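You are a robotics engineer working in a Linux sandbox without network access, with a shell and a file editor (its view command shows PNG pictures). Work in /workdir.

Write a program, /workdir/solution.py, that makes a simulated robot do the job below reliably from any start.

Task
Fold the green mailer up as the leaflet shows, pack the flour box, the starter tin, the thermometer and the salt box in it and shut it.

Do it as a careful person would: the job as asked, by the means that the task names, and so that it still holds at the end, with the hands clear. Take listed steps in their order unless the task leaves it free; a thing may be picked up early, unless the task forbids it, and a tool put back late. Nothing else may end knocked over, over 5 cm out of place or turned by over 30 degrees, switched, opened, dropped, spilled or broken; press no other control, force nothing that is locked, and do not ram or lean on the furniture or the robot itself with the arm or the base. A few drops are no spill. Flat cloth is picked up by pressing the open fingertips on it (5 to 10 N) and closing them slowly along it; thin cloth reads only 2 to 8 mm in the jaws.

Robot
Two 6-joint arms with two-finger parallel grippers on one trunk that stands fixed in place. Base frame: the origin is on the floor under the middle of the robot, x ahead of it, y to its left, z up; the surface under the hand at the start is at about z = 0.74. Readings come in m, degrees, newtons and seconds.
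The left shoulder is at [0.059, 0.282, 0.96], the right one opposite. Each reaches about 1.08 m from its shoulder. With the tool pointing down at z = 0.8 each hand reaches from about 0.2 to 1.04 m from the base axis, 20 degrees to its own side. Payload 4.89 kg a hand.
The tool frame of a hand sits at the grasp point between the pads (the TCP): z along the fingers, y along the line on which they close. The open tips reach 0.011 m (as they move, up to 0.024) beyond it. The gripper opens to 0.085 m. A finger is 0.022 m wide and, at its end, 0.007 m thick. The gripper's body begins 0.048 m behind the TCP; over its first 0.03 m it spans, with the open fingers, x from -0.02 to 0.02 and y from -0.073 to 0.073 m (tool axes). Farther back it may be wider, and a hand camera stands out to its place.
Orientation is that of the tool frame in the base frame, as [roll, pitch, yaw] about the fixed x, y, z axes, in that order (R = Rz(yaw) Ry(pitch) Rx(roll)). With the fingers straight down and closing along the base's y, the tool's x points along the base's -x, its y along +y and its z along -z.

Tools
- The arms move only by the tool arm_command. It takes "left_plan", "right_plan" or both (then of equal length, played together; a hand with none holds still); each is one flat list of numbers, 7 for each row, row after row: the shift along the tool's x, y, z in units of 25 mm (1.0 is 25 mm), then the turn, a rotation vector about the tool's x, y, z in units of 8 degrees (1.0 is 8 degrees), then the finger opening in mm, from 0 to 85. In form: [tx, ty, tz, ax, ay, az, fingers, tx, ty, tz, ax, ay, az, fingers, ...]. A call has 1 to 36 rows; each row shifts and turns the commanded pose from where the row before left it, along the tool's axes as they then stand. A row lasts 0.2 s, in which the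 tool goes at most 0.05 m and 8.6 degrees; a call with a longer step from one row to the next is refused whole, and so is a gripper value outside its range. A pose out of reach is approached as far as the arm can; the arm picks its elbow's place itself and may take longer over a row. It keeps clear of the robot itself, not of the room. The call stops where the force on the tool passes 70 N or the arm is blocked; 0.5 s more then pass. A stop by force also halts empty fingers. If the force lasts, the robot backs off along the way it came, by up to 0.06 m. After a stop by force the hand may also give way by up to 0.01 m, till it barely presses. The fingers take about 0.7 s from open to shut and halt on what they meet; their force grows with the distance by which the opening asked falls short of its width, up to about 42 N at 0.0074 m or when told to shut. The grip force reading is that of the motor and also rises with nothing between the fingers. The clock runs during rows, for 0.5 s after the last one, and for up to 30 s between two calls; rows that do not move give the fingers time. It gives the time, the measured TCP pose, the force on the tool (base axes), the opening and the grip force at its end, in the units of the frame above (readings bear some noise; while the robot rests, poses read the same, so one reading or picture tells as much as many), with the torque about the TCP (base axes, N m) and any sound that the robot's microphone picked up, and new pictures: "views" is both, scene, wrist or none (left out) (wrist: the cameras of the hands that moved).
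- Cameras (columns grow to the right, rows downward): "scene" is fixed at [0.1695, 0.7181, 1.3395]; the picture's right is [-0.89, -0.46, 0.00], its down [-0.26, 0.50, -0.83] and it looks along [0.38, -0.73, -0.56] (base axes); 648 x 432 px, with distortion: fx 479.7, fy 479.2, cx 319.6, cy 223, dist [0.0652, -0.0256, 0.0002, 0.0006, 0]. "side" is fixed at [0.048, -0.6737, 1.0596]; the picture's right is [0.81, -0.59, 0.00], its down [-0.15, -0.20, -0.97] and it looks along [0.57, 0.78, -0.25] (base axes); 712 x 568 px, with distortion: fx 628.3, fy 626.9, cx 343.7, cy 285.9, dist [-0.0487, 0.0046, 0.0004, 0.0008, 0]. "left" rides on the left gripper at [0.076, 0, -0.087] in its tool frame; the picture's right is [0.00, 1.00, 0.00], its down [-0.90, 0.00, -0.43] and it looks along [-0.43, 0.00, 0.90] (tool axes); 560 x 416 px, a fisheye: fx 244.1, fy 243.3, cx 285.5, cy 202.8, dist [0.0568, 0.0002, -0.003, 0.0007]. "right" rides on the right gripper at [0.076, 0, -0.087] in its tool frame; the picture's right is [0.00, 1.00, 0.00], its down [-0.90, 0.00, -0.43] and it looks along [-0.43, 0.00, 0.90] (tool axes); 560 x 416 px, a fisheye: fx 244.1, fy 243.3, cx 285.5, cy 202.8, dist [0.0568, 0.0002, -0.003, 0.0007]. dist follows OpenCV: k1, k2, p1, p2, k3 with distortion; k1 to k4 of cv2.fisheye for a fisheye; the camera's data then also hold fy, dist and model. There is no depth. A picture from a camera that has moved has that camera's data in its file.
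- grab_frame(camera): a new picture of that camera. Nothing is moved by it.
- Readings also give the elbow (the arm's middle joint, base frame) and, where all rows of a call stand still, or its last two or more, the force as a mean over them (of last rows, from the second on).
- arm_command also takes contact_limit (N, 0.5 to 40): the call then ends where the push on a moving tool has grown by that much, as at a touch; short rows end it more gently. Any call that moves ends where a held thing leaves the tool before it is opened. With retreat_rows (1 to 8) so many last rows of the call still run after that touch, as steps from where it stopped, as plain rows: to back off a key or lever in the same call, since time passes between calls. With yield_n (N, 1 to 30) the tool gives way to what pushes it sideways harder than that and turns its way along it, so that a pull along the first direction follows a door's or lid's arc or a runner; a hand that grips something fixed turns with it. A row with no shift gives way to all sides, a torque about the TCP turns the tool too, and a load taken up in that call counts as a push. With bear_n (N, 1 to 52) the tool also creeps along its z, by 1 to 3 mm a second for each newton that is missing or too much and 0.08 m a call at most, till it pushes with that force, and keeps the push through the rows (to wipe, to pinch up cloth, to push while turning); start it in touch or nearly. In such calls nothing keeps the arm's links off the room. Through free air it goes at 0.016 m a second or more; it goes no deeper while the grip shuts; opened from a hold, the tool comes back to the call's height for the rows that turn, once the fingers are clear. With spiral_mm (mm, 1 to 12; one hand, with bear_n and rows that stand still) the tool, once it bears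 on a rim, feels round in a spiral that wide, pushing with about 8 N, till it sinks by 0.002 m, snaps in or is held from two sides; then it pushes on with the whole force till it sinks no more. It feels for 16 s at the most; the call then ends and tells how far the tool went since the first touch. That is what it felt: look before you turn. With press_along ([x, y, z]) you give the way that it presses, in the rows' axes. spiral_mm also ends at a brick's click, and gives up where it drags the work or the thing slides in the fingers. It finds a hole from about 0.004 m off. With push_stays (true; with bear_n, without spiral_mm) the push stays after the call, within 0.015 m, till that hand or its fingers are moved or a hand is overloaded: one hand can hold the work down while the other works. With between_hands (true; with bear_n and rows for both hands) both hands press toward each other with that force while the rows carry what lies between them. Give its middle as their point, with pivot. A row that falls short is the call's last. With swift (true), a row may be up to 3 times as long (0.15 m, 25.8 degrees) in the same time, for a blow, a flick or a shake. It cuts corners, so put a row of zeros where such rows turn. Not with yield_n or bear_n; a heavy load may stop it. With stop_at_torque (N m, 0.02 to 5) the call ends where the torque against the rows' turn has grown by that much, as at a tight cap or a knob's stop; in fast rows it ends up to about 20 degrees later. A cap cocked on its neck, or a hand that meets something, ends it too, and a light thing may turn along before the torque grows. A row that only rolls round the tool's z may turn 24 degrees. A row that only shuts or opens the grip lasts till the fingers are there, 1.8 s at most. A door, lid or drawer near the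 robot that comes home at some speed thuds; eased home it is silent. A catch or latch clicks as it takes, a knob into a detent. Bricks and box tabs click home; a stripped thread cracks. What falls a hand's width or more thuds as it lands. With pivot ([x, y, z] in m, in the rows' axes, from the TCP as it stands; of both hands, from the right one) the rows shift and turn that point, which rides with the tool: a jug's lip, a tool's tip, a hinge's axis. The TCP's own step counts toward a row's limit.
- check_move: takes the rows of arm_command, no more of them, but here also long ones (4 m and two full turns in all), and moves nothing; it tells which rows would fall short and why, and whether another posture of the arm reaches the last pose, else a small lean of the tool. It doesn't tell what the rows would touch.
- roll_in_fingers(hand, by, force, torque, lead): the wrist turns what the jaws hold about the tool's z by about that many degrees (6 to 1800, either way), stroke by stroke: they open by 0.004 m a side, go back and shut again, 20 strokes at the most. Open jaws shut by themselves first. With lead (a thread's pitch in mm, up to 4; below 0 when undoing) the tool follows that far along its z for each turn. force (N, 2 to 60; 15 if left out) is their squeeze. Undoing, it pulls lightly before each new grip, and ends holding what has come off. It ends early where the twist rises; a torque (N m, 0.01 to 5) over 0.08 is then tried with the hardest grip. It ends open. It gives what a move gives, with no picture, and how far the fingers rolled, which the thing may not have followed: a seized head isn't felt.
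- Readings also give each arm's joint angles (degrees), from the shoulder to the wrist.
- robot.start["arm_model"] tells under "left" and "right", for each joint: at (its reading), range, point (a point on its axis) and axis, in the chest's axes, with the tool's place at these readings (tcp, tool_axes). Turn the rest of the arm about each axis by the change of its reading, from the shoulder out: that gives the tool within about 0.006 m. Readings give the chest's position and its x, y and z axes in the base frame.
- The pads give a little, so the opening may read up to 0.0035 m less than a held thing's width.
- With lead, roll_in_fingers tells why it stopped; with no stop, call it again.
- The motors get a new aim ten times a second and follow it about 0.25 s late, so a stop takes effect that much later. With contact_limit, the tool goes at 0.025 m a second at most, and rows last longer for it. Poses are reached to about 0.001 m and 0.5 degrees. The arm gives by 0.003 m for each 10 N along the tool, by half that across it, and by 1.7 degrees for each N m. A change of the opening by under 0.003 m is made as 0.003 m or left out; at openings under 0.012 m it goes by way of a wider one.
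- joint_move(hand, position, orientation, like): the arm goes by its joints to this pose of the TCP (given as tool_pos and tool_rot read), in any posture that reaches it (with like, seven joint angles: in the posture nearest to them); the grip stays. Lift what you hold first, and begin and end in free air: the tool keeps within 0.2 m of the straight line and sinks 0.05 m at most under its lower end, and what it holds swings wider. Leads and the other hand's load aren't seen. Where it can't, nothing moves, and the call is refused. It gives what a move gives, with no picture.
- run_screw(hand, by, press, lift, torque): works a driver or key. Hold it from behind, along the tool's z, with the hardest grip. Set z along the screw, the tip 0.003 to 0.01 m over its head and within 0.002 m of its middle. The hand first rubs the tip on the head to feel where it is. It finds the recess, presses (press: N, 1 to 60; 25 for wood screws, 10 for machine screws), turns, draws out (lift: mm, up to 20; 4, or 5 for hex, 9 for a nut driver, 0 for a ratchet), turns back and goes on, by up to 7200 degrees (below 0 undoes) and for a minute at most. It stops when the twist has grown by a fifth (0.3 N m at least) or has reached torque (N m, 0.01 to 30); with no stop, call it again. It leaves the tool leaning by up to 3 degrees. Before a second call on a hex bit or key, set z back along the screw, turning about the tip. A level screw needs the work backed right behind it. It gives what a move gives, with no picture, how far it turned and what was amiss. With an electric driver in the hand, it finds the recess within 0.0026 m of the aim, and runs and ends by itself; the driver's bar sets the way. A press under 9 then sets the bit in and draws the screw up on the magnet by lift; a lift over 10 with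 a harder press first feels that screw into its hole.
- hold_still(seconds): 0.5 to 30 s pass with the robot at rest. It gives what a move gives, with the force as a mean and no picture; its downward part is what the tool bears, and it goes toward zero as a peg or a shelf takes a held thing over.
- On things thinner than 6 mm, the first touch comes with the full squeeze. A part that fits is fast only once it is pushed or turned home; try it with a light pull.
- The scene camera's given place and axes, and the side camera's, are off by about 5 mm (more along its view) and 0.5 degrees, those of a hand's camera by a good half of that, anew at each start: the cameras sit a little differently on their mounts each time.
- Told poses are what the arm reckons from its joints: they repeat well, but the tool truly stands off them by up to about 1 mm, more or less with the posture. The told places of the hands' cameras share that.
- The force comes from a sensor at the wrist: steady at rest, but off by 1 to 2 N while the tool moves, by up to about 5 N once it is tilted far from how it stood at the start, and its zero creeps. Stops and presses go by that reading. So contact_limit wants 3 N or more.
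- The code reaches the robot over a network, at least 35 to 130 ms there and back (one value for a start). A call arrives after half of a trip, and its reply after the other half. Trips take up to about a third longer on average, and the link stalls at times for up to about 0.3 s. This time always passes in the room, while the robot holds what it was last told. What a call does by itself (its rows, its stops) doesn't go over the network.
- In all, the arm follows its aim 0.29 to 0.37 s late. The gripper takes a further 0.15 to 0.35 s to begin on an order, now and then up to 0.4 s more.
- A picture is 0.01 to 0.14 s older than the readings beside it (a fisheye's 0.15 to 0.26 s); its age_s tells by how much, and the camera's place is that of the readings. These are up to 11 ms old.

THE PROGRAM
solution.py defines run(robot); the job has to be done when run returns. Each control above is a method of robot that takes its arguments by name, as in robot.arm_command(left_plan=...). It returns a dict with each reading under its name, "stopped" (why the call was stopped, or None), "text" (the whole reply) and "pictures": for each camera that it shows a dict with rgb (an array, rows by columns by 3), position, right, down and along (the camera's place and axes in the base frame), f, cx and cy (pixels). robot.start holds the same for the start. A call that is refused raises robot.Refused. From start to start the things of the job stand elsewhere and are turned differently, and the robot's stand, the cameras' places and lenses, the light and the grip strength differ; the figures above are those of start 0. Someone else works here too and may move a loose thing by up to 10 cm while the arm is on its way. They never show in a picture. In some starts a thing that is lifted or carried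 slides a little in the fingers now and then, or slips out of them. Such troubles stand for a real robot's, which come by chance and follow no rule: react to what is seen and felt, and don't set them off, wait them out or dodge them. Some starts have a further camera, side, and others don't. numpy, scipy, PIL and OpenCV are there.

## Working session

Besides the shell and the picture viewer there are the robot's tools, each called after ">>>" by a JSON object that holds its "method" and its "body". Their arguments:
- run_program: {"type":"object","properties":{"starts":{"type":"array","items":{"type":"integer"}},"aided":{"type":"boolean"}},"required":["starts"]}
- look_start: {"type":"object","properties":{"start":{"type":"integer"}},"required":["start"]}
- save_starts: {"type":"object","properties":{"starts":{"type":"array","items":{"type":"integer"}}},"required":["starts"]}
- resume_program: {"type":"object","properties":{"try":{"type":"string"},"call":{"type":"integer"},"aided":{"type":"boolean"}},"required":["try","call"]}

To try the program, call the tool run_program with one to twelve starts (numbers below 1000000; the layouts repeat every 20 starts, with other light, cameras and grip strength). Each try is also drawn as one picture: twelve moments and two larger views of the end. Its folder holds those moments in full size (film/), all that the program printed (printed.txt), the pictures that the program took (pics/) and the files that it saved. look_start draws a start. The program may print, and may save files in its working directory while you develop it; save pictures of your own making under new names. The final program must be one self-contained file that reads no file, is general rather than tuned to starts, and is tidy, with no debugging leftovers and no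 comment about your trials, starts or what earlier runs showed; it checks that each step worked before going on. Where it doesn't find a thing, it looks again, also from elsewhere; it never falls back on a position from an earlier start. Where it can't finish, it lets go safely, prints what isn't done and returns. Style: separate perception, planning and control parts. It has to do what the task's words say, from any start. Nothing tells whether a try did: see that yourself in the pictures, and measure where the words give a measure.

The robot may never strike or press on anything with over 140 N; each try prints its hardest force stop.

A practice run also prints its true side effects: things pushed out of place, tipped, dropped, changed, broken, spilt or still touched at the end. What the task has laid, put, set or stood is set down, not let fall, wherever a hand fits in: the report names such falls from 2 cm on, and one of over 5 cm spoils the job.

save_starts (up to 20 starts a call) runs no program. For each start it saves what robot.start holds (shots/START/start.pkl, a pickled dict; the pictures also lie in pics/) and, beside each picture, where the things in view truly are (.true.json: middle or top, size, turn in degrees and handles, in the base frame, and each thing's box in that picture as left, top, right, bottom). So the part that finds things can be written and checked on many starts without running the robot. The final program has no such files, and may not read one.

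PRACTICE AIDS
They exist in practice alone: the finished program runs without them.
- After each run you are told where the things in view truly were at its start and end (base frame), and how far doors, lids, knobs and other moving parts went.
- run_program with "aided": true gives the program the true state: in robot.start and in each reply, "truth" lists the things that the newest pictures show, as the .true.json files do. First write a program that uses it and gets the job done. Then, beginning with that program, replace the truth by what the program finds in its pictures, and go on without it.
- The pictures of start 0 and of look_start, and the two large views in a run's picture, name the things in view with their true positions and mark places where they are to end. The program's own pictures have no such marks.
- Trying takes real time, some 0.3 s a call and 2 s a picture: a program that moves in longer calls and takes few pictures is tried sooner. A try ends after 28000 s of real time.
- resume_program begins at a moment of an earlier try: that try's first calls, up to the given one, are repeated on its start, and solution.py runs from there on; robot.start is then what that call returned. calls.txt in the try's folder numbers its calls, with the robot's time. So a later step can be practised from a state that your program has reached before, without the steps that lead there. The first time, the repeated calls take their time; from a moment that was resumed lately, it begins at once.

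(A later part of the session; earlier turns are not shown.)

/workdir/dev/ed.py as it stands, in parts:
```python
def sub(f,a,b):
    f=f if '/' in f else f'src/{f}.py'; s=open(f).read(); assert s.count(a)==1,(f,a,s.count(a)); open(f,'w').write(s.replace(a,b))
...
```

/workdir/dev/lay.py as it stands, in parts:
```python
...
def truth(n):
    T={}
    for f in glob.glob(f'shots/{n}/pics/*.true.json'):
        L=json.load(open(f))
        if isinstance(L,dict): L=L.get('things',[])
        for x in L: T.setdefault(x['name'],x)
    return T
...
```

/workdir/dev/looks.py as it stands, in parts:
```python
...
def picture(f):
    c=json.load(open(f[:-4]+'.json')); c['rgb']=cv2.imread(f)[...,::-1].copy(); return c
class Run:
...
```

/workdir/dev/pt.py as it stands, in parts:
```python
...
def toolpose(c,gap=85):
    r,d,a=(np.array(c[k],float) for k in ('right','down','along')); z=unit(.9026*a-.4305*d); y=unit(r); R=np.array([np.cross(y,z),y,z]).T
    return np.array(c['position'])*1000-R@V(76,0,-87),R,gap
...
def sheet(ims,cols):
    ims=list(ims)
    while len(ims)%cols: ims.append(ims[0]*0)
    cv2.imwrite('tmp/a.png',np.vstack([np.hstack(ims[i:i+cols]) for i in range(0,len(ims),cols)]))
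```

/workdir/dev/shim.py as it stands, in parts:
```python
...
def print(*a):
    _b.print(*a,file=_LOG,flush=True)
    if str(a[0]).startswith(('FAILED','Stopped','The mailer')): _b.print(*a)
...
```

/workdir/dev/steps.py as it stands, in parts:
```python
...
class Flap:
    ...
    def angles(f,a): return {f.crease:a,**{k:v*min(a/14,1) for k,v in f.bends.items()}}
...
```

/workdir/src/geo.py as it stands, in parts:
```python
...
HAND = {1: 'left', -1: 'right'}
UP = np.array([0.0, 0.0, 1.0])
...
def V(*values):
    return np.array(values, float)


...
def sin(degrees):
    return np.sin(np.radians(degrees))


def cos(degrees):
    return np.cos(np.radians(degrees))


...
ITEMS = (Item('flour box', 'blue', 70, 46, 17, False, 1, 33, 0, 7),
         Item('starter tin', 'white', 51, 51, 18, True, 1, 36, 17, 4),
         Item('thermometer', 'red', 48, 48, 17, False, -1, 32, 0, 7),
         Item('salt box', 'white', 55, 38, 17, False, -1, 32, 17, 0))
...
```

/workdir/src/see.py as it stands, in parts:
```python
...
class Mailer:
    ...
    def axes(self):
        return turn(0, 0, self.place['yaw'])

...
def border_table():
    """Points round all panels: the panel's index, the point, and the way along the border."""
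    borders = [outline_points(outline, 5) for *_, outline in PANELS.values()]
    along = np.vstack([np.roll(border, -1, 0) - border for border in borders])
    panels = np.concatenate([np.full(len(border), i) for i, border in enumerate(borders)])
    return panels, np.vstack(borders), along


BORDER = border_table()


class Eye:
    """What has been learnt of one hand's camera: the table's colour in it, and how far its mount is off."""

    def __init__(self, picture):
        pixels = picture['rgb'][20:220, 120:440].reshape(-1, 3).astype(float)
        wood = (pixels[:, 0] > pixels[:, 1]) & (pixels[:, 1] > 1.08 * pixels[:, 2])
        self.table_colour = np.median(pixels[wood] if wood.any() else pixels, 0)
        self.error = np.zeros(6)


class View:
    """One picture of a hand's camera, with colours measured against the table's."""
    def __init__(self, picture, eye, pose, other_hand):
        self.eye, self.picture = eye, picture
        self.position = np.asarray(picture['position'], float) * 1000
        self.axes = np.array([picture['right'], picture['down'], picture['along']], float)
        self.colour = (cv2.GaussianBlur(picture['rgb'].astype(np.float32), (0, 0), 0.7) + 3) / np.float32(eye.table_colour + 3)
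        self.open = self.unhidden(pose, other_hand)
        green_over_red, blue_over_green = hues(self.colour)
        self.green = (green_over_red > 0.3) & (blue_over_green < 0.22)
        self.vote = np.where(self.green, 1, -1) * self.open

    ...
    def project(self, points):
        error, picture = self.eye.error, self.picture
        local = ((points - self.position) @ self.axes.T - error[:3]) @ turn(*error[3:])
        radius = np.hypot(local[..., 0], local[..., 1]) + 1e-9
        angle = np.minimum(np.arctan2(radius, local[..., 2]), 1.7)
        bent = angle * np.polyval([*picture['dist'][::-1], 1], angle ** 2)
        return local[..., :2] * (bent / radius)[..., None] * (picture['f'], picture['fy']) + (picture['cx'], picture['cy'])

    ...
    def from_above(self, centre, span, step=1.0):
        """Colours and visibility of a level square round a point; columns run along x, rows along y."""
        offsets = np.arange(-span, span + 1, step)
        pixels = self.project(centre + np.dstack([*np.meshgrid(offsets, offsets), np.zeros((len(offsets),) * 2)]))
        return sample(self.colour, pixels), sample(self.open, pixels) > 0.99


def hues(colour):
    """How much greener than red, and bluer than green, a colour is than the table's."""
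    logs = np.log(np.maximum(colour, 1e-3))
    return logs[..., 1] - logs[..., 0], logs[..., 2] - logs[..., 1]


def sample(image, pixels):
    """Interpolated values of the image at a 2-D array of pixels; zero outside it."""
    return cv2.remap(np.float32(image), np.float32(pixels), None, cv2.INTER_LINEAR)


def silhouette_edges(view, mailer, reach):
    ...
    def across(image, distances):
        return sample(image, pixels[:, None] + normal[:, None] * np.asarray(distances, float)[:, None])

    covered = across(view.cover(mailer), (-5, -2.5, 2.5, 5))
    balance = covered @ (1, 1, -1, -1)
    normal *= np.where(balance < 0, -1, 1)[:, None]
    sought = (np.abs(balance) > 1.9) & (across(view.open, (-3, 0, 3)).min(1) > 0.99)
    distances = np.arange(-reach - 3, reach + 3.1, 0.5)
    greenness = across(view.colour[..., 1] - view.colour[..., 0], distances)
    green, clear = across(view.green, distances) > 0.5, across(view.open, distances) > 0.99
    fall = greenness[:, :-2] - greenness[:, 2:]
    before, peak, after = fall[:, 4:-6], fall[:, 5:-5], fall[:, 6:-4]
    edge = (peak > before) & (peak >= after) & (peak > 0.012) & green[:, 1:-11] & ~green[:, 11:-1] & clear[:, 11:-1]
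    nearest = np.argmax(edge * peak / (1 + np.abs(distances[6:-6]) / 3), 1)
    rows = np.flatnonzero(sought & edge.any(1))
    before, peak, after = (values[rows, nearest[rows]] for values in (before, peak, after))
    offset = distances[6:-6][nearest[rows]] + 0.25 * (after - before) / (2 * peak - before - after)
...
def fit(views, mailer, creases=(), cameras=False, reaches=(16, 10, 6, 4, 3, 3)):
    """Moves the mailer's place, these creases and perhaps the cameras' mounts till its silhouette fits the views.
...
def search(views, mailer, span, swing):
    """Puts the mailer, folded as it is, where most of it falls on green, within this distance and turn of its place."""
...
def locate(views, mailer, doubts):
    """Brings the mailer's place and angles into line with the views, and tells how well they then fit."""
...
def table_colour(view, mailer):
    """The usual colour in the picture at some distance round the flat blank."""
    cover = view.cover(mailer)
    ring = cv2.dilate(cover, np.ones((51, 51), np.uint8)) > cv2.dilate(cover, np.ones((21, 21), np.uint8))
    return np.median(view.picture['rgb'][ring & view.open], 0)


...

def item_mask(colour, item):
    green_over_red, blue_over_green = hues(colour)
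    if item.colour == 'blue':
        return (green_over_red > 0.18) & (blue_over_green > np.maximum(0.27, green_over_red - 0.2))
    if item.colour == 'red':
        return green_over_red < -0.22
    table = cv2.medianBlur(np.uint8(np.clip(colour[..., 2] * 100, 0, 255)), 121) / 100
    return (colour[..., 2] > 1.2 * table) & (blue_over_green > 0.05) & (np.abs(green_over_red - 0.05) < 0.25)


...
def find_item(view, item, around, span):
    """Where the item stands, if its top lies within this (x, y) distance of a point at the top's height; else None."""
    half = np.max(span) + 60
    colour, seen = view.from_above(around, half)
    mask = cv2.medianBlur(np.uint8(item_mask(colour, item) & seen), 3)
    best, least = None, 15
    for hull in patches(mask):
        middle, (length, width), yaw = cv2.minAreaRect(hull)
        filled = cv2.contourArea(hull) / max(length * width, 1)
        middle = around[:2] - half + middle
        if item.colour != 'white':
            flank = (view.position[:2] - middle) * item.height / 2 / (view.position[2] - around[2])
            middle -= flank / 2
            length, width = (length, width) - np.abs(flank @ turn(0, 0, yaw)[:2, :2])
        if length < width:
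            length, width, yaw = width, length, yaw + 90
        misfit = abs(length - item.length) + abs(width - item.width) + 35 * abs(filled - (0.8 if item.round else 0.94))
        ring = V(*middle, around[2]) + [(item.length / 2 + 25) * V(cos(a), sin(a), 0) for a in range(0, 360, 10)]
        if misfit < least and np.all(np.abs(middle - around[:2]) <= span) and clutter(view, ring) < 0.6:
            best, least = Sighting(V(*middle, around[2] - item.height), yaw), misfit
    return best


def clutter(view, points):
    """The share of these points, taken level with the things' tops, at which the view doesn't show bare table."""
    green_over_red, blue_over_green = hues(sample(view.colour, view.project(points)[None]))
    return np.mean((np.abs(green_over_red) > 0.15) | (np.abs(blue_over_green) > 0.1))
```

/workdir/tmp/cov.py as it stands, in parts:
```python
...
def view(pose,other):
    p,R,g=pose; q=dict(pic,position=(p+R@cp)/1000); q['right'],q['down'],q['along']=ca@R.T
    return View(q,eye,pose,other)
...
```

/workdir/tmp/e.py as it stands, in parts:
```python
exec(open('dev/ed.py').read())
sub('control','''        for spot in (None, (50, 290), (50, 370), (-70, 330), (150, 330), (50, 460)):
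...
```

View /workdir/tmp/a.png

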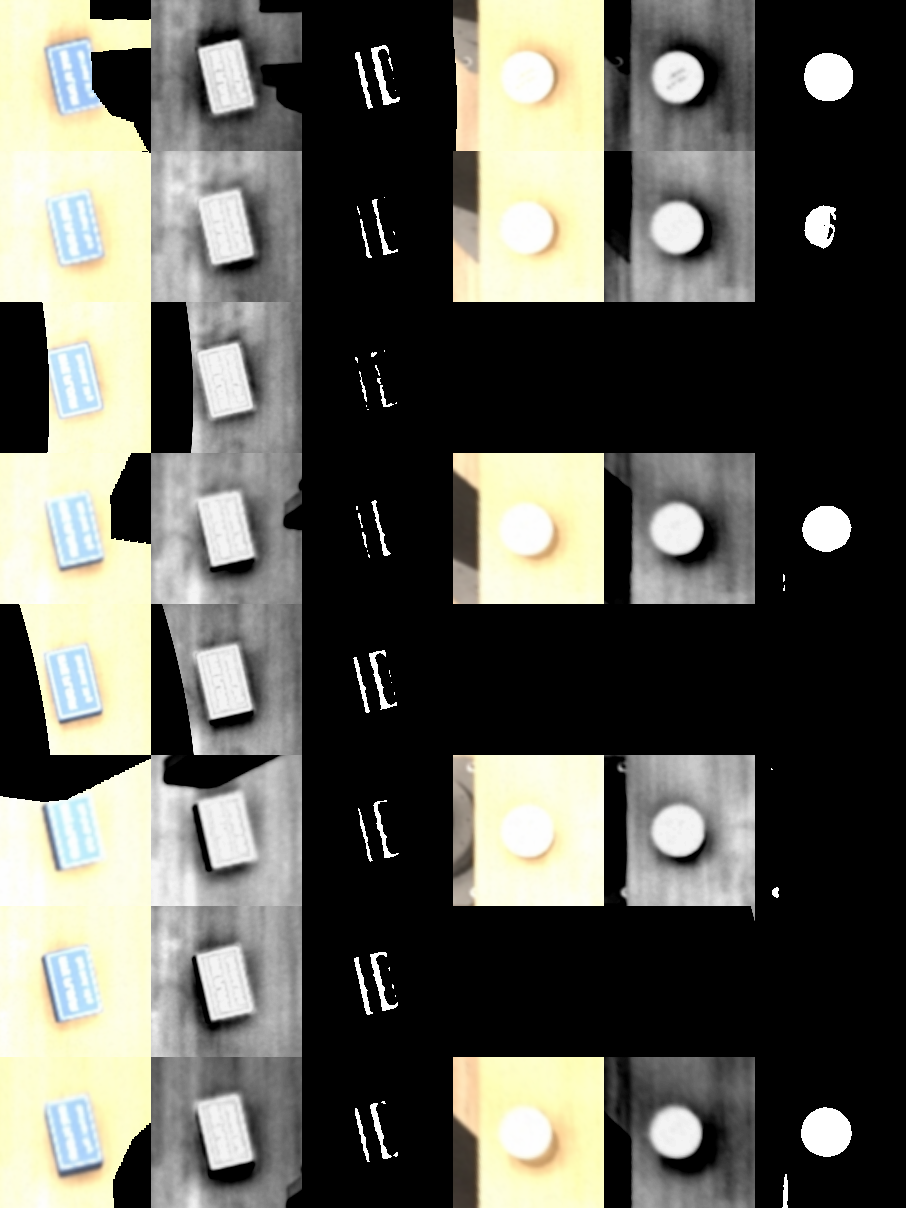

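```bash
cd /workdir && cat > dev/gain.py <<'EOF'
# replays the packing pictures of earlier runs at other exposures: gain.py PART LEVEL...
import os; SEE=os.environ.get('SEE','src/see.py')
exec(open('dev/looks.py').read()); exec(open(SEE).read())
from collections import Counter
rng=np.random.default_rng(0)
def gained(P,g):
    if g==1: return P
    x=np.clip(P['rgb']*g,0,255)+rng.normal(0,1.5,P['rgb'].shape); return dict(P,rgb=np.uint8(np.clip(x,0,255).round()))
FAR=(V(0,0,3000),np.eye(3),20)
def cases(r):
    L=open(r.dir+'/log.txt').read().split('\n'); gap={1:[(0,85)],-1:[(0,85)]}
    for l in L:
        k=re.match(r'\s+\[(\d+)\] [lr] \[',l)
        if k:
            for h,g in re.findall(r'([lr]) \[.*?\] F\[.*?\] g([\d.]+)',l): gap[1 if h=='l' else -1].append((int(k[1]),min(float(g),85)))
    out=[]; seg=None
    for l in L:
        k=re.match(r'DO \[(\d+)\] pack (.*)',l)
        if k: seg=[int(k[1]),next(i for i in ITEMS if i.name==k[2]),None]; last=seg[0]; good=False
        k=re.match(r'\s+\[(\d+)\] [lr] \[',l)
        if k: last=int(k[1])
        k=re.search(r'span 8: \(array\(\[(.*?),(.*?)\]\), (-?\d+)',l)
        if k and seg and seg[0] in r.looks:
            m=r.looks[seg[0]][1]; c=m.origin+m.axes@V(float(k[1]),float(k[2]),0); item=seg[1]
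            calls=[n for n,f in r.pic.items() if seg[0]-1<=n<=last+2 and HAND[item.side] in f]
            out.append((item,c,int(k[3])+m.place['yaw'],m,[(n,[g for j,g in gap[item.side] if j<=n][-1]) for n in calls]))
    return out
def eyes(r,level):
    n=list(r.looks)[1]; E=r.eyes(list(r.looks)[2]); G={}
    for side,k in ((1,n-1),(-1,n)):
        G[side]=g=1 if not level or E[side].table_colour[1]>240 else level/E[side].table_colour[0]
        P=gained(picture(r.pic[k]),g); e=Eye(gained(picture(f'{r.dir}/pics/000_{HAND[side]}.png'),g)); e.error=E[side].error
        e.table_colour=table_colour(View(P,e,toolpose(P,20),FAR),r.looks[n][1]); E[side]=e
    return E,G
RUNS=[d[5:] for d in sorted(glob.glob('runs/058*')+glob.glob('runs/06[78]*')+glob.glob('runs/072*'))]
if __name__=='__main__':
  part=int(sys.argv[1])
  for level in map(int,sys.argv[2:]):
    C=Counter(); ER={i.name:[] for i in ITEMS}; miss=[]
    for name in RUNS[part::2]:
        r=Run(name); E,G=eyes(r,level)
        for item,c,yaw,m,pics in cases(r):
            for j,(n,gap) in enumerate(pics):
                P=gained(picture(r.pic[n]),G[item.side]); v=View(P,E[item.side],toolpose(P,gap),FAR); close=j>=len(pics)-2
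                f=find_item(v,item,c+UP*item.height,25 if j<len(pics)-1 else 8)
                C[item.name[:5],'close' if close else 'far','n']+=1
                if f: C[item.name[:5],'close' if close else 'far','ok']+=1; ER[item.name].append((np.linalg.norm(f.centre[:2]-c[:2]),0 if item.round else abs((f.yaw-yaw+45)%90-45)))
                elif close: miss.append(f'{name[9:]}:{n}')
    print(level,'  '.join(f"{i.name[:5]} far {C[i.name[:5],'far','ok']}/{C[i.name[:5],'far','n']} close {C[i.name[:5],'close','ok']}/{C[i.name[:5],'close','n']} e{np.percentile(ER[i.name] or [(0,0)],95,0).round(1).tolist()}" for i in ITEMS),miss[:5],flush=True)
EOF
cp src/see.py old/see_072.py; time (python3 dev/gain.py 0 0 90 240 270 300 340 > tmp/g0.txt & python3 dev/gain.py 1 0 90 240 270 300 340 > tmp/g1.txt; wait); cat tmp/g0.txt tmp/g1.txt
```

```text
0 flour far 23/32 close 42/42 e[1.9, 0.8]  start far 19/24 close 38/38 e[2.6, 0.0]  therm far 18/21 close 36/36 e[1.6, 0.9]  salt  far 18/26 close 36/36 e[3.2, 1.5] []
90 flour far 23/32 close 42/42 e[1.8, 1.1]  start far 19/24 close 38/38 e[2.6, 0.0]  therm far 18/21 close 36/36 e[1.6, 0.9]  salt  far 18/26 close 36/36 e[3.2, 1.4] []
240 flour far 23/32 close 42/42 e[1.8, 0.8]  start far 19/24 close 34/38 e[2.9, 0.0]  therm far 18/21 close 36/36 e[1.5, 0.8]  salt  far 18/26 close 36/36 e[3.2, 1.6] ['126:288', '204:246', '403:302', '412:264']
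270 flour far 22/32 close 38/42 e[2.1, 0.9]  start far 16/24 close 31/38 e[2.5, 0.0]  therm far 18/21 close 36/36 e[1.6, 0.9]  salt  far 18/26 close 35/36 e[3.3, 1.3] ['126:247', '126:288', '134:221', '134:248', '204:246']
300 flour far 13/32 close 35/42 e[2.6, 1.1]  start far 11/24 close 25/38 e[2.6, 0.0]  therm far 16/21 close 29/36 e[2.2, 1.3]  salt  far 17/26 close 29/36 e[3.4, 1.5] ['126:247', '126:288', '126:314', '126:318', '134:221']
340 flour far 3/32 close 27/42 e[1.9, 1.9]  start far 3/24 close 8/38 e[2.5, 0.0]  therm far 13/21 close 20/36 e[4.3, 1.5]  salt  far 5/26 close 11/36 e[4.1, 1.3] ['120:244', '120:291', '120:295', '126:247', '126:271']
0 flour far 22/30 close 42/42 e[2.2, 0.7]  start far 23/33 close 40/40 e[3.0, 0.0]  therm far 19/24 close 38/38 e[1.4, 1.0]  salt  far 21/29 close 40/40 e[2.5, 1.4] []
90 flour far 22/30 close 42/42 e[2.1, 0.8]  start far 23/33 close 40/40 e[2.6, 0.0]  therm far 19/24 close 38/38 e[1.4, 1.2]  salt  far 21/29 close 40/40 e[2.5, 1.4] []
240 flour far 20/30 close 42/42 e[2.3, 0.8]  start far 23/33 close 39/40 e[3.0, 0.0]  therm far 19/24 close 38/38 e[1.4, 0.7]  salt  far 21/29 close 40/40 e[2.7, 1.8] ['203:244']
270 flour far 16/30 close 41/42 e[2.2, 0.9]  start far 19/33 close 33/40 e[2.9, 0.0]  therm far 19/24 close 38/38 e[1.4, 0.9]  salt  far 21/29 close 40/40 e[2.7, 1.3] ['203:244', '301:219', '301:243', '306:248', '402:253']
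300 flour far 6/30 close 32/42 e[2.4, 1.3]  start far 17/33 close 24/40 e[3.3, 0.0]  therm far 16/24 close 29/38 e[2.1, 1.3]  salt  far 20/29 close 35/40 e[3.0, 1.4] ['122:280', '122:304', '128:264', '128:291', '133:247']
340 flour far 1/30 close 25/42 e[1.8, 3.5]  start far 8/33 close 10/40 e[3.0, 0.0]  therm far 11/24 close 15/38 e[4.3, 1.8]  salt  far 9/29 close 11/40 e[3.4, 1.2] ['122:220', '122:276', '122:280', '122:300', '122:304']
real	1m9.582s
user	2m0.406s
sys	0m12.401s
```

```bash
cd /workdir && cat dev/ed.py && python3 - <<'EOF'
exec(open('dev/ed.py').read())
sub('see','''BORDER = border_table()

''','''BORDER = border_table()
WOOD = V(1.18, 1, 0.76)
CLIPPED = 247


def unclipped(rgb, wood):
    """Restores the red and green of overexposed wood from its blue, which is the last channel to clip."""
    level = np.max(rgb / wood, -1, keepdims=True)
    return np.where((rgb > CLIPPED) & (rgb[..., 2:] <= CLIPPED), level * wood, rgb)

''')
sub('see','''        wood = (pixels[:, 0] > pixels[:, 1]) & (pixels[:, 1] > 1.08 * pixels[:, 2])
        self.table_colour = np.median(pixels[wood] if wood.any() else pixels, 0)''','''        wood = (pixels[:, 0] >= pixels[:, 1]) & (pixels[:, 1] > 1.08 * pixels[:, 2])
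        self.table_colour = unclipped(np.median(pixels[wood] if wood.any() else pixels, 0), WOOD)''')
sub('see','''        self.colour = (cv2.GaussianBlur(picture['rgb'].astype(np.float32), (0, 0), 0.7) + 3) / np.float32(eye.table_colour + 3)
''','''        rgb = cv2.GaussianBlur(np.float32(picture['rgb']), (0, 0), 0.7)
        self.colour = np.float32((unclipped(rgb, eye.table_colour) + 3) / (eye.table_colour + 3))
        self.glare = rgb[..., 2] > CLIPPED
''')
sub('see','''        """Colours and visibility of a level square round a point; columns run along x, rows along y."""''','''        """Colours, glare and visibility of a level square round a point; columns run along x, rows along y."""''')
sub('see','''        return sample(self.colour, pixels), sample(self.open, pixels) > 0.99''','''        return sample(self.colour, pixels), sample(self.glare, pixels) > 0.5, sample(self.open, pixels) > 0.99''')
sub('see','''    return np.median(view.picture['rgb'][ring & view.open], 0)''','''    return unclipped(np.median(view.picture['rgb'][ring & view.open], 0), WOOD)''')
sub('see','''def item_mask(colour, item):
    green_over_red, blue_over_green = hues(colour)
    if item.colour == 'blue':
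        return (green_over_red > 0.18) & (blue_over_green > np.maximum(0.27, green_over_red - 0.2))
''','''def item_mask(colour, glare, item):
    green_over_red, blue_over_green = hues(colour)
    if item.colour == 'blue':
        return glare | (green_over_red > 0.18) & (blue_over_green > np.maximum(0.27, green_over_red - 0.2))
''')
sub('see','''    return (colour[..., 2] > 1.2 * table) &''','''    return glare | (colour[..., 2] > 1.2 * table) &''')
sub('see','''    colour, seen = view.from_above(around, half)
    mask = cv2.medianBlur(np.uint8(item_mask(colour, item) & seen), 3)''','''    colour, glare, seen = view.from_above(around, half)
    mask = cv2.medianBlur(np.uint8(item_mask(colour, glare, item) & seen), 3)''')
EOF
(python3 dev/gain.py 0 0 240 270 300 340 > tmp/g0.txt & python3 dev/gain.py 1 0 240 270 300 340 > tmp/g1.txt; wait); cat tmp/g0.txt tmp/g1.txt
```

```text
def sub(f,a,b):
    f=f if '/' in f else f'src/{f}.py'; s=open(f).read(); assert s.count(a)==1,(f,a,s.count(a)); open(f,'w').write(s.replace(a,b))
def cut(f,a,b,new):
    f=f if '/' in f else f'src/{f}.py'; s=open(f).read(); i=s.index(a); j=s.index(b,i) if b else len(s); open(f,'w').write(s[:i]+new+s[j:])
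0 flour far 23/32 close 42/42 e[1.9, 0.8]  start far 19/24 close 38/38 e[2.6, 0.0]  therm far 18/21 close 36/36 e[1.6, 0.9]  salt  far 18/26 close 36/36 e[3.2, 1.5] []
240 flour far 23/32 close 42/42 e[1.8, 1.0]  start far 19/24 close 38/38 e[2.6, 0.0]  therm far 18/21 close 36/36 e[1.5, 0.9]  salt  far 18/26 close 36/36 e[3.3, 1.4] []
270 flour far 23/32 close 41/42 e[1.9, 1.4]  start far 19/24 close 37/38 e[2.5, 0.0]  therm far 18/21 close 36/36 e[2.0, 0.7]  salt  far 18/26 close 36/36 e[3.1, 1.8] ['412:244', '412:264']
300 flour far 22/32 close 38/42 e[1.9, 1.0]  start far 17/24 close 35/38 e[2.5, 0.0]  therm far 17/21 close 36/36 e[2.1, 0.9]  salt  far 18/26 close 36/36 e[3.3, 1.5] ['134:221', '204:246', '319:223', '412:240', '412:244']
340 flour far 17/32 close 27/42 e[3.8, 1.1]  start far 14/24 close 26/38 e[3.2, 0.0]  therm far 8/21 close 29/36 e[4.0, 2.0]  salt  far 17/26 close 31/36 e[3.2, 1.6] ['120:267', '126:314', '126:318', '134:221', '134:248']
0 flour far 22/30 close 42/42 e[2.2, 0.7]  start far 22/33 close 40/40 e[3.0, 0.0]  therm far 19/24 close 38/38 e[1.4, 1.0]  salt  far 21/29 close 40/40 e[2.5, 1.4] []
240 flour far 22/30 close 42/42 e[2.3, 0.8]  start far 23/33 close 40/40 e[3.1, 0.0]  therm far 19/24 close 38/38 e[1.5, 1.0]  salt  far 21/29 close 40/40 e[2.6, 1.8] []
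270 flour far 23/30 close 41/42 e[2.3, 1.1]  start far 22/33 close 40/40 e[2.7, 0.0]  therm far 17/24 close 38/38 e[1.5, 0.9]  salt  far 21/29 close 40/40 e[2.8, 1.6] ['301:223']
300 flour far 19/30 close 36/42 e[2.2, 0.9]  start far 22/33 close 37/40 e[3.0, 0.0]  therm far 16/24 close 38/38 e[2.0, 1.0]  salt  far 21/29 close 40/40 e[2.5, 1.4] ['137:224', '137:241', '301:219', '301:223', '306:248']
340 flour far 14/30 close 25/42 e[2.5, 1.2]  start far 18/33 close 24/40 e[3.0, 0.0]  therm far 10/24 close 32/38 e[2.8, 1.5]  salt  far 21/29 close 36/40 e[2.9, 1.3] ['137:224', '137:241', '137:245', '137:265', '137:269']
```

```bash
cd /workdir && cat > dev/gainshow.py <<'EOF'
# gainshow.py LEVEL [max] : crops of the missed close looks
import sys; A=sys.argv[1:]; __name__='x'; exec(open('dev/gain.py').read())
level=int(A[0]); ims=[]; far=len(A)>2
for name in RUNS:
    r=Run(name); E,G=eyes(r,level); E0,_=eyes(r,0)
    for item,c,yaw,m,pics in cases(r):
        for j,(n,gap) in list(enumerate(pics))[slice(0,-2) if far else slice(-2,None)]:
            P=gained(picture(r.pic[n]),G[item.side]); v=View(P,E[item.side],toolpose(P,gap),FAR); c1=c+UP*item.height
            if not find_item(v,item,c1,25) and len(ims)<int(A[1]) and (not far or find_item(View(picture(r.pic[n]),E0[item.side],toolpose(P,gap),FAR),item,c1,25)):
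                col,glare,seen=v.from_above(c1,70); o=np.arange(-70,71.); raw=sample(P['rgb'],v.project(c1+np.dstack([*np.meshgrid(o,o),0*np.meshgrid(o,o)[0]])))
                ring=c1+[(item.length/2+25)*V(cos(a),sin(a),0) for a in range(0,360,10)]
                k=np.dstack([np.uint8(item_mask(col,glare,item)&seen)*255]*3); cv2.putText(k,f'{name[9:]}:{n} c{clutter(v,ring):.1f}',(2,12),0,.4,(0,255,0))
                ims.append(np.hstack([np.uint8(raw[...,::-1]),k]))
sheet(ims,4)
EOF
python3 dev/gainshow.py 300 20
```

```text
(no output)
```

View /workdir/tmp/a.png

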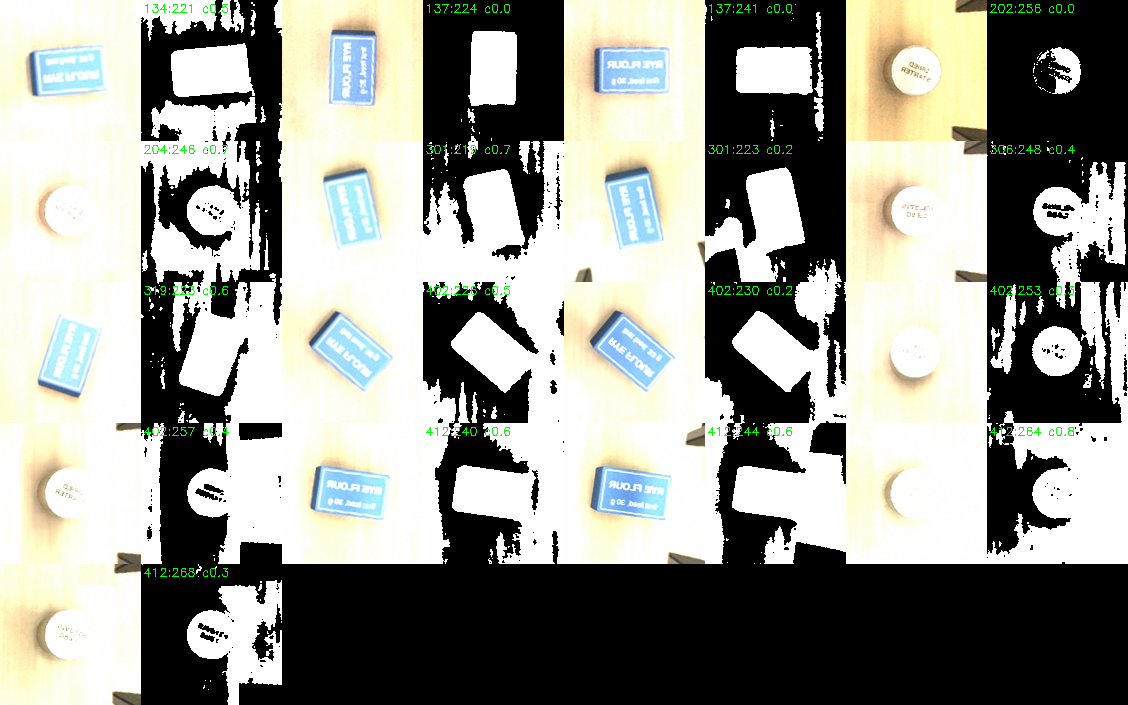

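```bash
cd /workdir && python3 - <<'EOF'
exec(open('dev/ed.py').read())
sub('see','''        return glare | (green_over_red > 0.18)''','''        return (green_over_red > 0.18)''')
EOF
cat > tmp/d401.py <<'EOF'
__name__='x'; exec(open('dev/gain.py').read())
r=Run('072_start401'); E,G=eyes(r,0); print(E[1].table_colour)
calls=[n for n,f in r.pic.items() if 'left' in f and 217<=n<=240]
ims=[]
for n in calls:
    v=r.view(n,85 if n>218 else 20,E)
    for item,c in ((ITEMS[0],V(629,259,757)),(ITEMS[1],V(411,227,758))):
        col,glare,seen=v.from_above(c,70); raw=np.uint8(np.clip(col*(v.eye.table_colour+3)-3,0,255))
        ring=c+[(item.length/2+25)*V(cos(a),sin(a),0) for a in range(0,360,10)]
        f=find_item(v,item,V(620,270,757),(320,300))
        print(n,item.name,'clutter',round(clutter(v,ring),2),f and (f.centre[:2]-c[:2],round(f.yaw)))
        ims.append(np.hstack([raw[...,::-1]*seen[...,None],np.dstack([np.uint8(item_mask(col,glare,item)&seen)*255]*3)]))
sheet(ims,4)
EOF
python3 tmp/d401.py; (python3 dev/gain.py 0 270 300 340 > tmp/g0.txt & python3 dev/gain.py 1 270 300 340 > tmp/g1.txt; wait); cat tmp/g0.txt tmp/g1.txt
```

```text
[316.74 268.42 204.  ]
217 flour box clutter 0.06 (array([-0.17,  1.53]), 77)
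217 starter tin clutter 0.0 (array([-2.,  2.]), 180)
221 flour box clutter 0.03 (array([-0.82,  0.81]), 77)
221 starter tin clutter 0.08 (array([-2.72,  1.25]), 139)
224 flour box clutter 0.0 (array([-1.65,  2.84]), 77)
224 starter tin clutter 0.0 None
227 flour box clutter 0.03 (array([-0.8 ,  0.83]), 77)
227 starter tin clutter 0.03 (array([-3.6, -0.3]), 117)
230 flour box clutter 0.0 (array([-2.42,  2.28]), 77)
230 starter tin clutter 0.0 None
233 flour box clutter 0.08 (array([-1.  ,  0.69]), 78)
233 starter tin clutter 0.0 (array([-1.5,  0.5]), 90)
236 flour box clutter 0.0 (array([-2.32,  1.15]), 77)
236 starter tin clutter 0.0 None
239 flour box clutter 0.0 (array([-1.46,  0.32]), 77)
239 starter tin clutter 0.0 (array([-3.73, -0.45]), 131)
270 flour far 23/32 close 42/42 e[2.0, 1.4]  start far 19/24 close 37/38 e[2.5, 0.0]  therm far 18/21 close 36/36 e[2.0, 0.8]  salt  far 18/26 close 36/36 e[3.1, 1.7] ['412:264']
300 flour far 23/32 close 40/42 e[1.8, 0.8]  start far 17/24 close 35/38 e[2.7, 0.0]  therm far 17/21 close 36/36 e[2.1, 0.7]  salt  far 18/26 close 36/36 e[3.3, 1.2] ['204:246', '412:240', '412:244', '412:264', '412:268']
340 flour far 17/32 close 36/42 e[2.2, 1.1]  start far 14/24 close 25/38 e[3.2, 0.0]  therm far 8/21 close 29/36 e[4.3, 2.2]  salt  far 17/26 close 31/36 e[3.3, 1.6] ['120:267', '126:288', '126:314', '126:318', '134:221']
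270 flour far 22/30 close 42/42 e[2.2, 0.9]  start far 23/33 close 40/40 e[3.0, 0.0]  therm far 18/24 close 38/38 e[1.5, 1.0]  salt  far 21/29 close 40/40 e[2.5, 1.9] []
300 flour far 21/30 close 41/42 e[2.2, 0.9]  start far 22/33 close 37/40 e[3.0, 0.0]  therm far 16/24 close 38/38 e[2.0, 1.0]  salt  far 21/29 close 40/40 e[2.3, 1.5] ['301:219', '306:248', '402:253', '402:257']
340 flour far 13/30 close 35/42 e[2.2, 0.9]  start far 18/33 close 25/40 e[3.0, 0.0]  therm far 10/24 close 32/38 e[3.0, 1.8]  salt  far 21/29 close 36/40 e[2.9, 1.2] ['137:241', '137:265', '137:269', '203:244', '203:248']
```

View /workdir/tmp/a.png

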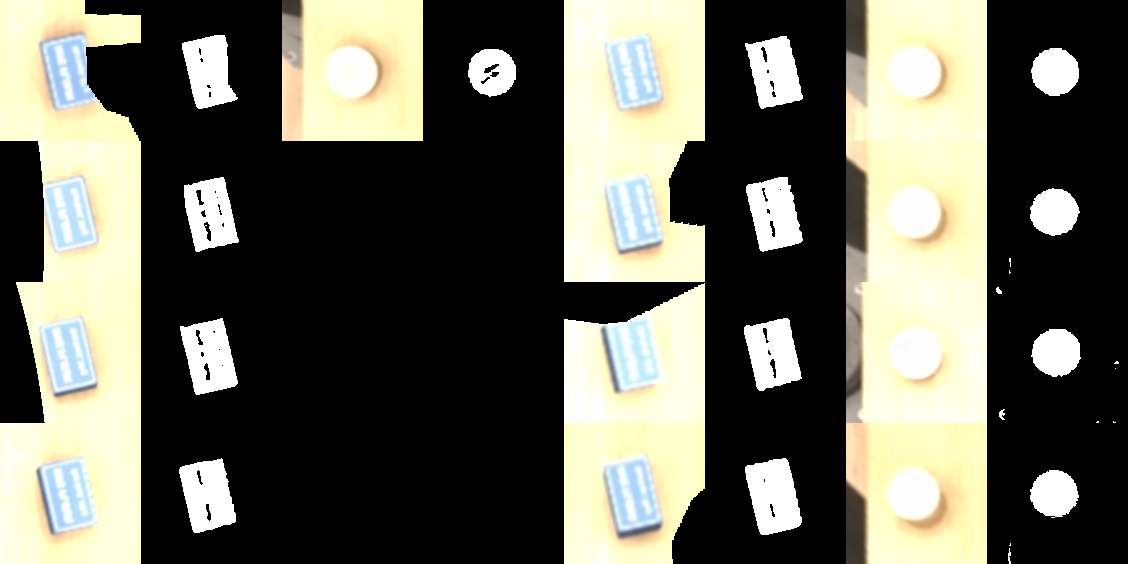

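```bash
cd /workdir && cat > dev/gainfalse.py <<'EOF'
import sys; A=sys.argv[1:]; __name__='x'; exec(open('dev/gain.py').read())
part=int(A[0])
for level in map(int,A[1:]):
    C=Counter(); ims=[]
    for name in RUNS[part::2]:
        r=Run(name); E,G=eyes(r,level); T=lay.truth(int(name.split('start')[1])%20); K=cases(r)
        known={i.name:[V(*T[i.name]['centre'][:2])*1000]+[k[1][:2] for k in K if k[0] is i] for i in ITEMS}
        todo=[(n,gap,item.side,m) for item,c,yaw,m,pics in K for n,gap in pics[:-2]]+[(n-(s==1),20,s,r.looks[n][1]) for n in list(r.looks)[2:9:3] for s in HAND]
        for n,gap,side,m in todo:
            P=gained(picture(r.pic[n]),G[side]); v=View(P,E[side],toolpose(P,gap),FAR)
            for item in ITEMS:
                f=find_item(v,item,V(620,m.place['y']+side*270,740+item.height),(320,300)); C['n']+=1
                if f and min(np.linalg.norm(f.centre[:2]-c) for c in known[item.name])>20:
                    C['false',item.name[:5],'own' if item.side==side else 'other']+=1
                    o=np.arange(-70,71.); raw=np.uint8(sample(P['rgb'],v.project(f.centre+UP*17+np.dstack([*np.meshgrid(o,o),0*np.meshgrid(o,o)[0]])))[...,::-1]).copy()
                    cv2.putText(raw,f'{name[9:]}:{n} {item.name[:5]} {"own" if item.side==side else ""}',(2,12),0,.4,(255,0,255)); ims.append(raw)
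    print(level,dict(C),flush=True)
    if ims: cv2.imwrite(f'tmp/false_{level}_{part}.png',np.hstack((ims[::max(1,len(ims)//8)]+[ims[0]*0]*8)[:8]))
EOF
rm -f tmp/false_*; time (python3 dev/gainfalse.py 0 0 240 300 > tmp/g0.txt & python3 dev/gainfalse.py 1 0 240 300 > tmp/g1.txt; wait); cat tmp/g0.txt tmp/g1.txt; python3 -c "
import cv2,glob,numpy as np
F=sorted(glob.glob('tmp/false_*')); print(F); cv2.imwrite('tmp/a.png',np.vstack([cv2.imread(f) for f in F]))"
```

```text
0 {'n': 892, ('false', 'salt ', 'other'): 22, ('false', 'start', 'other'): 11, ('false', 'salt ', 'own'): 1, ('false', 'flour', 'own'): 1}
240 {'n': 892, ('false', 'salt ', 'other'): 25, ('false', 'start', 'other'): 11, ('false', 'salt ', 'own'): 1, ('false', 'flour', 'own'): 2}
300 {'n': 892, ('false', 'salt ', 'other'): 13, ('false', 'start', 'other'): 6, ('false', 'salt ', 'own'): 3, ('false', 'start', 'own'): 1, ('false', 'flour', 'own'): 1}
0 {'n': 920, ('false', 'salt ', 'other'): 22, ('false', 'start', 'other'): 14, ('false', 'salt ', 'own'): 5}
240 {'n': 920, ('false', 'salt ', 'other'): 23, ('false', 'start', 'other'): 15, ('false', 'salt ', 'own'): 4}
300 {'n': 920, ('false', 'salt ', 'other'): 19, ('false', 'start', 'other'): 7, ('false', 'salt ', 'own'): 2, ('false', 'start', 'own'): 1}
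['tmp/false_0_0.png', 'tmp/false_0_1.png', 'tmp/false_240_0.png', 'tmp/false_240_1.png', 'tmp/false_300_0.png', 'tmp/false_300_1.png']
real	4m26.335s
user	7m57.792s
sys	0m37.688s
```

View /workdir/tmp/a.png

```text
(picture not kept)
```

```bash
cd /workdir; diff old/see_072.py src/see.py; cat > dev/gainfit.py <<'EOF'
# calibration and looks of earlier runs at other exposures, against the same at the real exposure
import sys; A=sys.argv[1:]; __name__='x'; exec(open('dev/gain.py').read())
part=int(A[0])
def calibrate(r,level):
    E,G=eyes(r,level); L=list(r.looks); n=L[1]; m=copy.deepcopy(r.looks[n][1])
    for e in E.values(): e.error=np.zeros(6)
    def view(k,gap):
        s=1 if 'left' in r.pic[k] else -1; P=gained(picture(r.pic[k]),G[s]); return View(P,E[s],toolpose(P,gap),FAR)
    views=[view(n-1,20),view(n,20)]+[view(k,85) for k in r.pic if n<k<L[2]-1][:2]
    q=min(fit(views,m,cameras=True)); return E,G,q
def looks(r,E,G):
    out=[]
    for n in list(r.looks)[2::2]:
        m=copy.deepcopy(r.looks[n][1]); m.place['x']+=3; m.place['y']-=2
        P={1:gained(picture(r.pic[n-1]),G[1]),-1:gained(picture(r.pic[n]),G[-1])}
        q=locate([View(P[k],E[k],toolpose(P[k],20),toolpose(P[-k],20)) for k in HAND],m,[])
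        t=r.looks[n][1]; out.append([*np.abs(err(m,t)),max(abs(m.angles[k]-t.angles[k]) for k in ('front','back','lid')),q])
    return out
for level in map(int,A[1:]):
    O=[]; Q=[]
    for name in RUNS[part::6]:
        if '401' in name: continue
        r=Run(name); E,G,q=calibrate(r,level); Q.append(q); O+=looks(r,E,G)
    O=np.array(O); print(level,'calib q min',round(min(Q),2),'err median',np.median(O[:,:4],0),'max',O[:,:4].max(0),'q min',O[:,4].min().round(2),flush=True)
EOF
time (SEE=old/see_072.py timeout 550 python3 dev/gainfit.py 0 0 90 260 300 340 > tmp/g0.txt 2>&1 & timeout 550 python3 dev/gainfit.py 0 0 90 260 300 340 > tmp/g1.txt 2>&1; wait); echo OLD; cat tmp/g0.txt; echo NEW; cat tmp/g1.txt
```

```text
46a47,54
> WOOD = V(1.18, 1, 0.76)
> CLIPPED = 247
> 
> 
> def unclipped(rgb, wood):
>     """Restores the red and green of overexposed wood from its blue, which is the last channel to clip."""
>     level = np.max(rgb / wood, -1, keepdims=True)
>     return np.where((rgb > CLIPPED) & (rgb[..., 2:] <= CLIPPED), level * wood, rgb)
54,55c62,63
<         wood = (pixels[:, 0] > pixels[:, 1]) & (pixels[:, 1] > 1.08 * pixels[:, 2])
<         self.table_colour = np.median(pixels[wood] if wood.any() else pixels, 0)
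---
>         wood = (pixels[:, 0] >= pixels[:, 1]) & (pixels[:, 1] > 1.08 * pixels[:, 2])
>         self.table_colour = unclipped(np.median(pixels[wood] if wood.any() else pixels, 0), WOOD)
66c74,76
<         self.colour = (cv2.GaussianBlur(picture['rgb'].astype(np.float32), (0, 0), 0.7) + 3) / np.float32(eye.table_colour + 3)
---
>         rgb = cv2.GaussianBlur(np.float32(picture['rgb']), (0, 0), 0.7)
>         self.colour = np.float32((unclipped(rgb, eye.table_colour) + 3) / (eye.table_colour + 3))
>         self.glare = rgb[..., 2] > CLIPPED
106c116
<         """Colours and visibility of a level square round a point; columns run along x, rows along y."""
---
>         """Colours, glare and visibility of a level square round a point; columns run along x, rows along y."""
109c119
<         return sample(self.colour, pixels), sample(self.open, pixels) > 0.99
---
>         return sample(self.colour, pixels), sample(self.glare, pixels) > 0.5, sample(self.open, pixels) > 0.99
262c272
<     return np.median(view.picture['rgb'][ring & view.open], 0)
---
>     return unclipped(np.median(view.picture['rgb'][ring & view.open], 0), WOOD)
268c278
< def item_mask(colour, item):
---
> def item_mask(colour, glare, item):
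275c285
<     return (colour[..., 2] > 1.2 * table) & (blue_over_green > 0.05) & (np.abs(green_over_red - 0.05) < 0.25)
---
>     return glare | (colour[..., 2] > 1.2 * table) & (blue_over_green > 0.05) & (np.abs(green_over_red - 0.05) < 0.25)
290,291c300,301
<     colour, seen = view.from_above(around, half)
<     mask = cv2.medianBlur(np.uint8(item_mask(colour, item) & seen), 3)
---
>     colour, glare, seen = view.from_above(around, half)
>     mask = cv2.medianBlur(np.uint8(item_mask(colour, glare, item) & seen), 3)
OLD
0 calib q min 0.95 err median [0.02 0.04 0.02 0.06] max [0.41 0.3  0.09 0.61] q min 0.6
90 calib q min 0.95 err median [0.17 0.15 0.04 0.26] max [1.58 0.73 0.36 3.34] q min 0.61
260 calib q min 0.88 err median [0.18 0.18 0.07 0.35] max [1.7  0.9  0.19 3.  ] q min 0.61
300 calib q min 0.62 err median [0.29 0.2  0.06 0.85] max [1.39 0.92 0.28 3.76] q min 0.58
340 calib q min 0.13 err median [0.46 0.18 0.08 1.02] max [1.7  1.01 0.3  4.11] q min 0.51
NEW
0 calib q min 0.95 err median [0.03 0.05 0.02 0.06] max [0.41 0.51 0.09 2.6 ] q min 0.6
90 calib q min 0.95 err median [0.17 0.15 0.05 0.27] max [1.58 0.85 0.36 1.72] q min 0.61
260 calib q min 0.9 err median [0.47 0.23 0.14 0.77] max [2.59 1.91 0.75 3.61] q min 0.59
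300 calib q min 0.86 err median [0.52 0.49 0.11 0.92] max [1.75 1.58 0.55 3.26] q min 0.58
340 calib q min 0.37 err median [0.55 0.35 0.09 0.49] max [2.69 1.1  0.37 3.25] q min 0.56
real	1m30.204s
user	2m34.286s
sys	0m9.112s
```

```bash
cd /workdir && python3 - <<'EOF'
exec(open('dev/ed.py').read())
sub('see','''        self.glare = rgb[..., 2] > CLIPPED
''','''        self.greenness = ((rgb + 3) / (np.minimum(eye.table_colour, 255) + 3)) @ (-1, 1, 0)
        self.glare = rgb[..., 2] > CLIPPED
''')
sub('see','''across(view.colour[..., 1] - view.colour[..., 0], distances)''','''across(view.greenness, distances)''')
EOF
time (timeout 550 python3 dev/gainfit.py 0 0 260 300 340 > tmp/g0.txt 2>&1 & timeout 550 python3 dev/gainfit.py 3 0 90 260 300 340 > tmp/g1.txt 2>&1; wait); cat tmp/g0.txt; echo; cat tmp/g1.txt
```

```text
0 calib q min 0.95 err median [0.02 0.04 0.02 0.05] max [0.39 0.37 0.1  0.72] q min 0.6
260 calib q min 0.91 err median [0.17 0.2  0.07 0.42] max [1.01 0.6  0.21 1.74] q min 0.61
300 calib q min 0.88 err median [0.26 0.22 0.07 0.88] max [1.48 1.16 0.28 3.8 ] q min 0.62
340 calib q min 0.33 err median [0.39 0.18 0.1  1.01] max [1.9  0.88 0.38 4.09] q min 0.61

0 calib q min 0.94 err median [0.03 0.04 0.01 0.05] max [2.35 0.3  0.06 2.97] q min 0.54
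90 calib q min 0.95 err median [0.13 0.14 0.04 0.31] max [1.73 1.21 0.25 2.95] q min 0.55
260 calib q min 0.89 err median [0.18 0.1  0.03 0.35] max [1.6  0.99 0.19 1.84] q min 0.6
300 calib q min 0.92 err median [0.33 0.18 0.05 1.15] max [2.36 0.92 0.29 4.43] q min 0.57
340 calib q min 0.6 err median [0.33 0.2  0.04 1.35] max [2.23 1.54 0.3  4.32] q min 0.56
real	1m33.410s
user	2m34.137s
sys	0m8.904s
```

>>> {"method": "save_starts", "body": {"starts": [520,521,522,523,524,525,526,527,528,529,530,531,532,533,534,535,536,537,538,539]}}

```text
shots/520: start.pkl, pics/000_scene.true.json, pics/000_right.true.json, pics/000_left.true.json, pics/000_side.true.json
shots/521: start.pkl, pics/000_scene.true.json, pics/000_right.true.json, pics/000_left.true.json, pics/000_side.true.json
shots/522: start.pkl, pics/000_scene.true.json, pics/000_right.true.json, pics/000_left.true.json, pics/000_side.true.json
shots/523: start.pkl, pics/000_scene.true.json, pics/000_right.true.json, pics/000_left.true.json, pics/000_side.true.json
shots/524: start.pkl, pics/000_scene.true.json, pics/000_right.true.json, pics/000_left.true.json, pics/000_side.true.json
shots/525: start.pkl, pics/000_scene.true.json, pics/000_right.true.json, pics/000_left.true.json, pics/000_side.true.json
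shots/526: start.pkl, pics/000_scene.true.json, pics/000_right.true.json, pics/000_left.true.json, pics/000_side.true.json
shots/527: start.pkl, pics/000_scene.true.json, pics/000_right.true.json, pics/000_left.true.json, pics/000_side.true.json
shots/528: start.pkl, pics/000_scene.true.json, pics/000_right.true.json, pics/000_left.true.json, pics/000_side.true.json
shots/529: start.pkl, pics/000_scene.true.json, pics/000_right.true.json, pics/000_left.true.json, pics/000_side.true.json
shots/530: start.pkl, pics/000_scene.true.json, pics/000_right.true.json, pics/000_left.true.json, pics/000_side.true.json
shots/531: start.pkl, pics/000_scene.true.json, pics/000_right.true.json, pics/000_left.true.json, pics/000_side.true.json
shots/532: start.pkl, pics/000_scene.true.json, pics/000_right.true.json, pics/000_left.true.json, pics/000_side.true.json
shots/533: start.pkl, pics/000_scene.true.json, pics/000_right.true.json, pics/000_left.true.json, pics/000_side.true.json
shots/534: start.pkl, pics/000_scene.true.json, pics/000_right.true.json, pics/000_left.true.json, pics/000_side.true.json
shots/535: start.pkl, pics/000_scene.true.json, pics/000_right.true.json, pics/000_left.true.json, pics/000_side.true.json
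shots/536: start.pkl, pics/000_scene.true.json, pics/000_right.true.json, pics/000_left.true.json, pics/000_side.true.json
shots/537: start.pkl, pics/000_scene.true.json, pics/000_right.true.json, pics/000_left.true.json, pics/000_side.true.json
shots/538: start.pkl, pics/000_scene.true.json, pics/000_right.true.json, pics/000_left.true.json, pics/000_side.true.json
shots/539: start.pkl, pics/000_scene.true.json, pics/000_right.true.json, pics/000_left.true.json, pics/000_side.true.json
```

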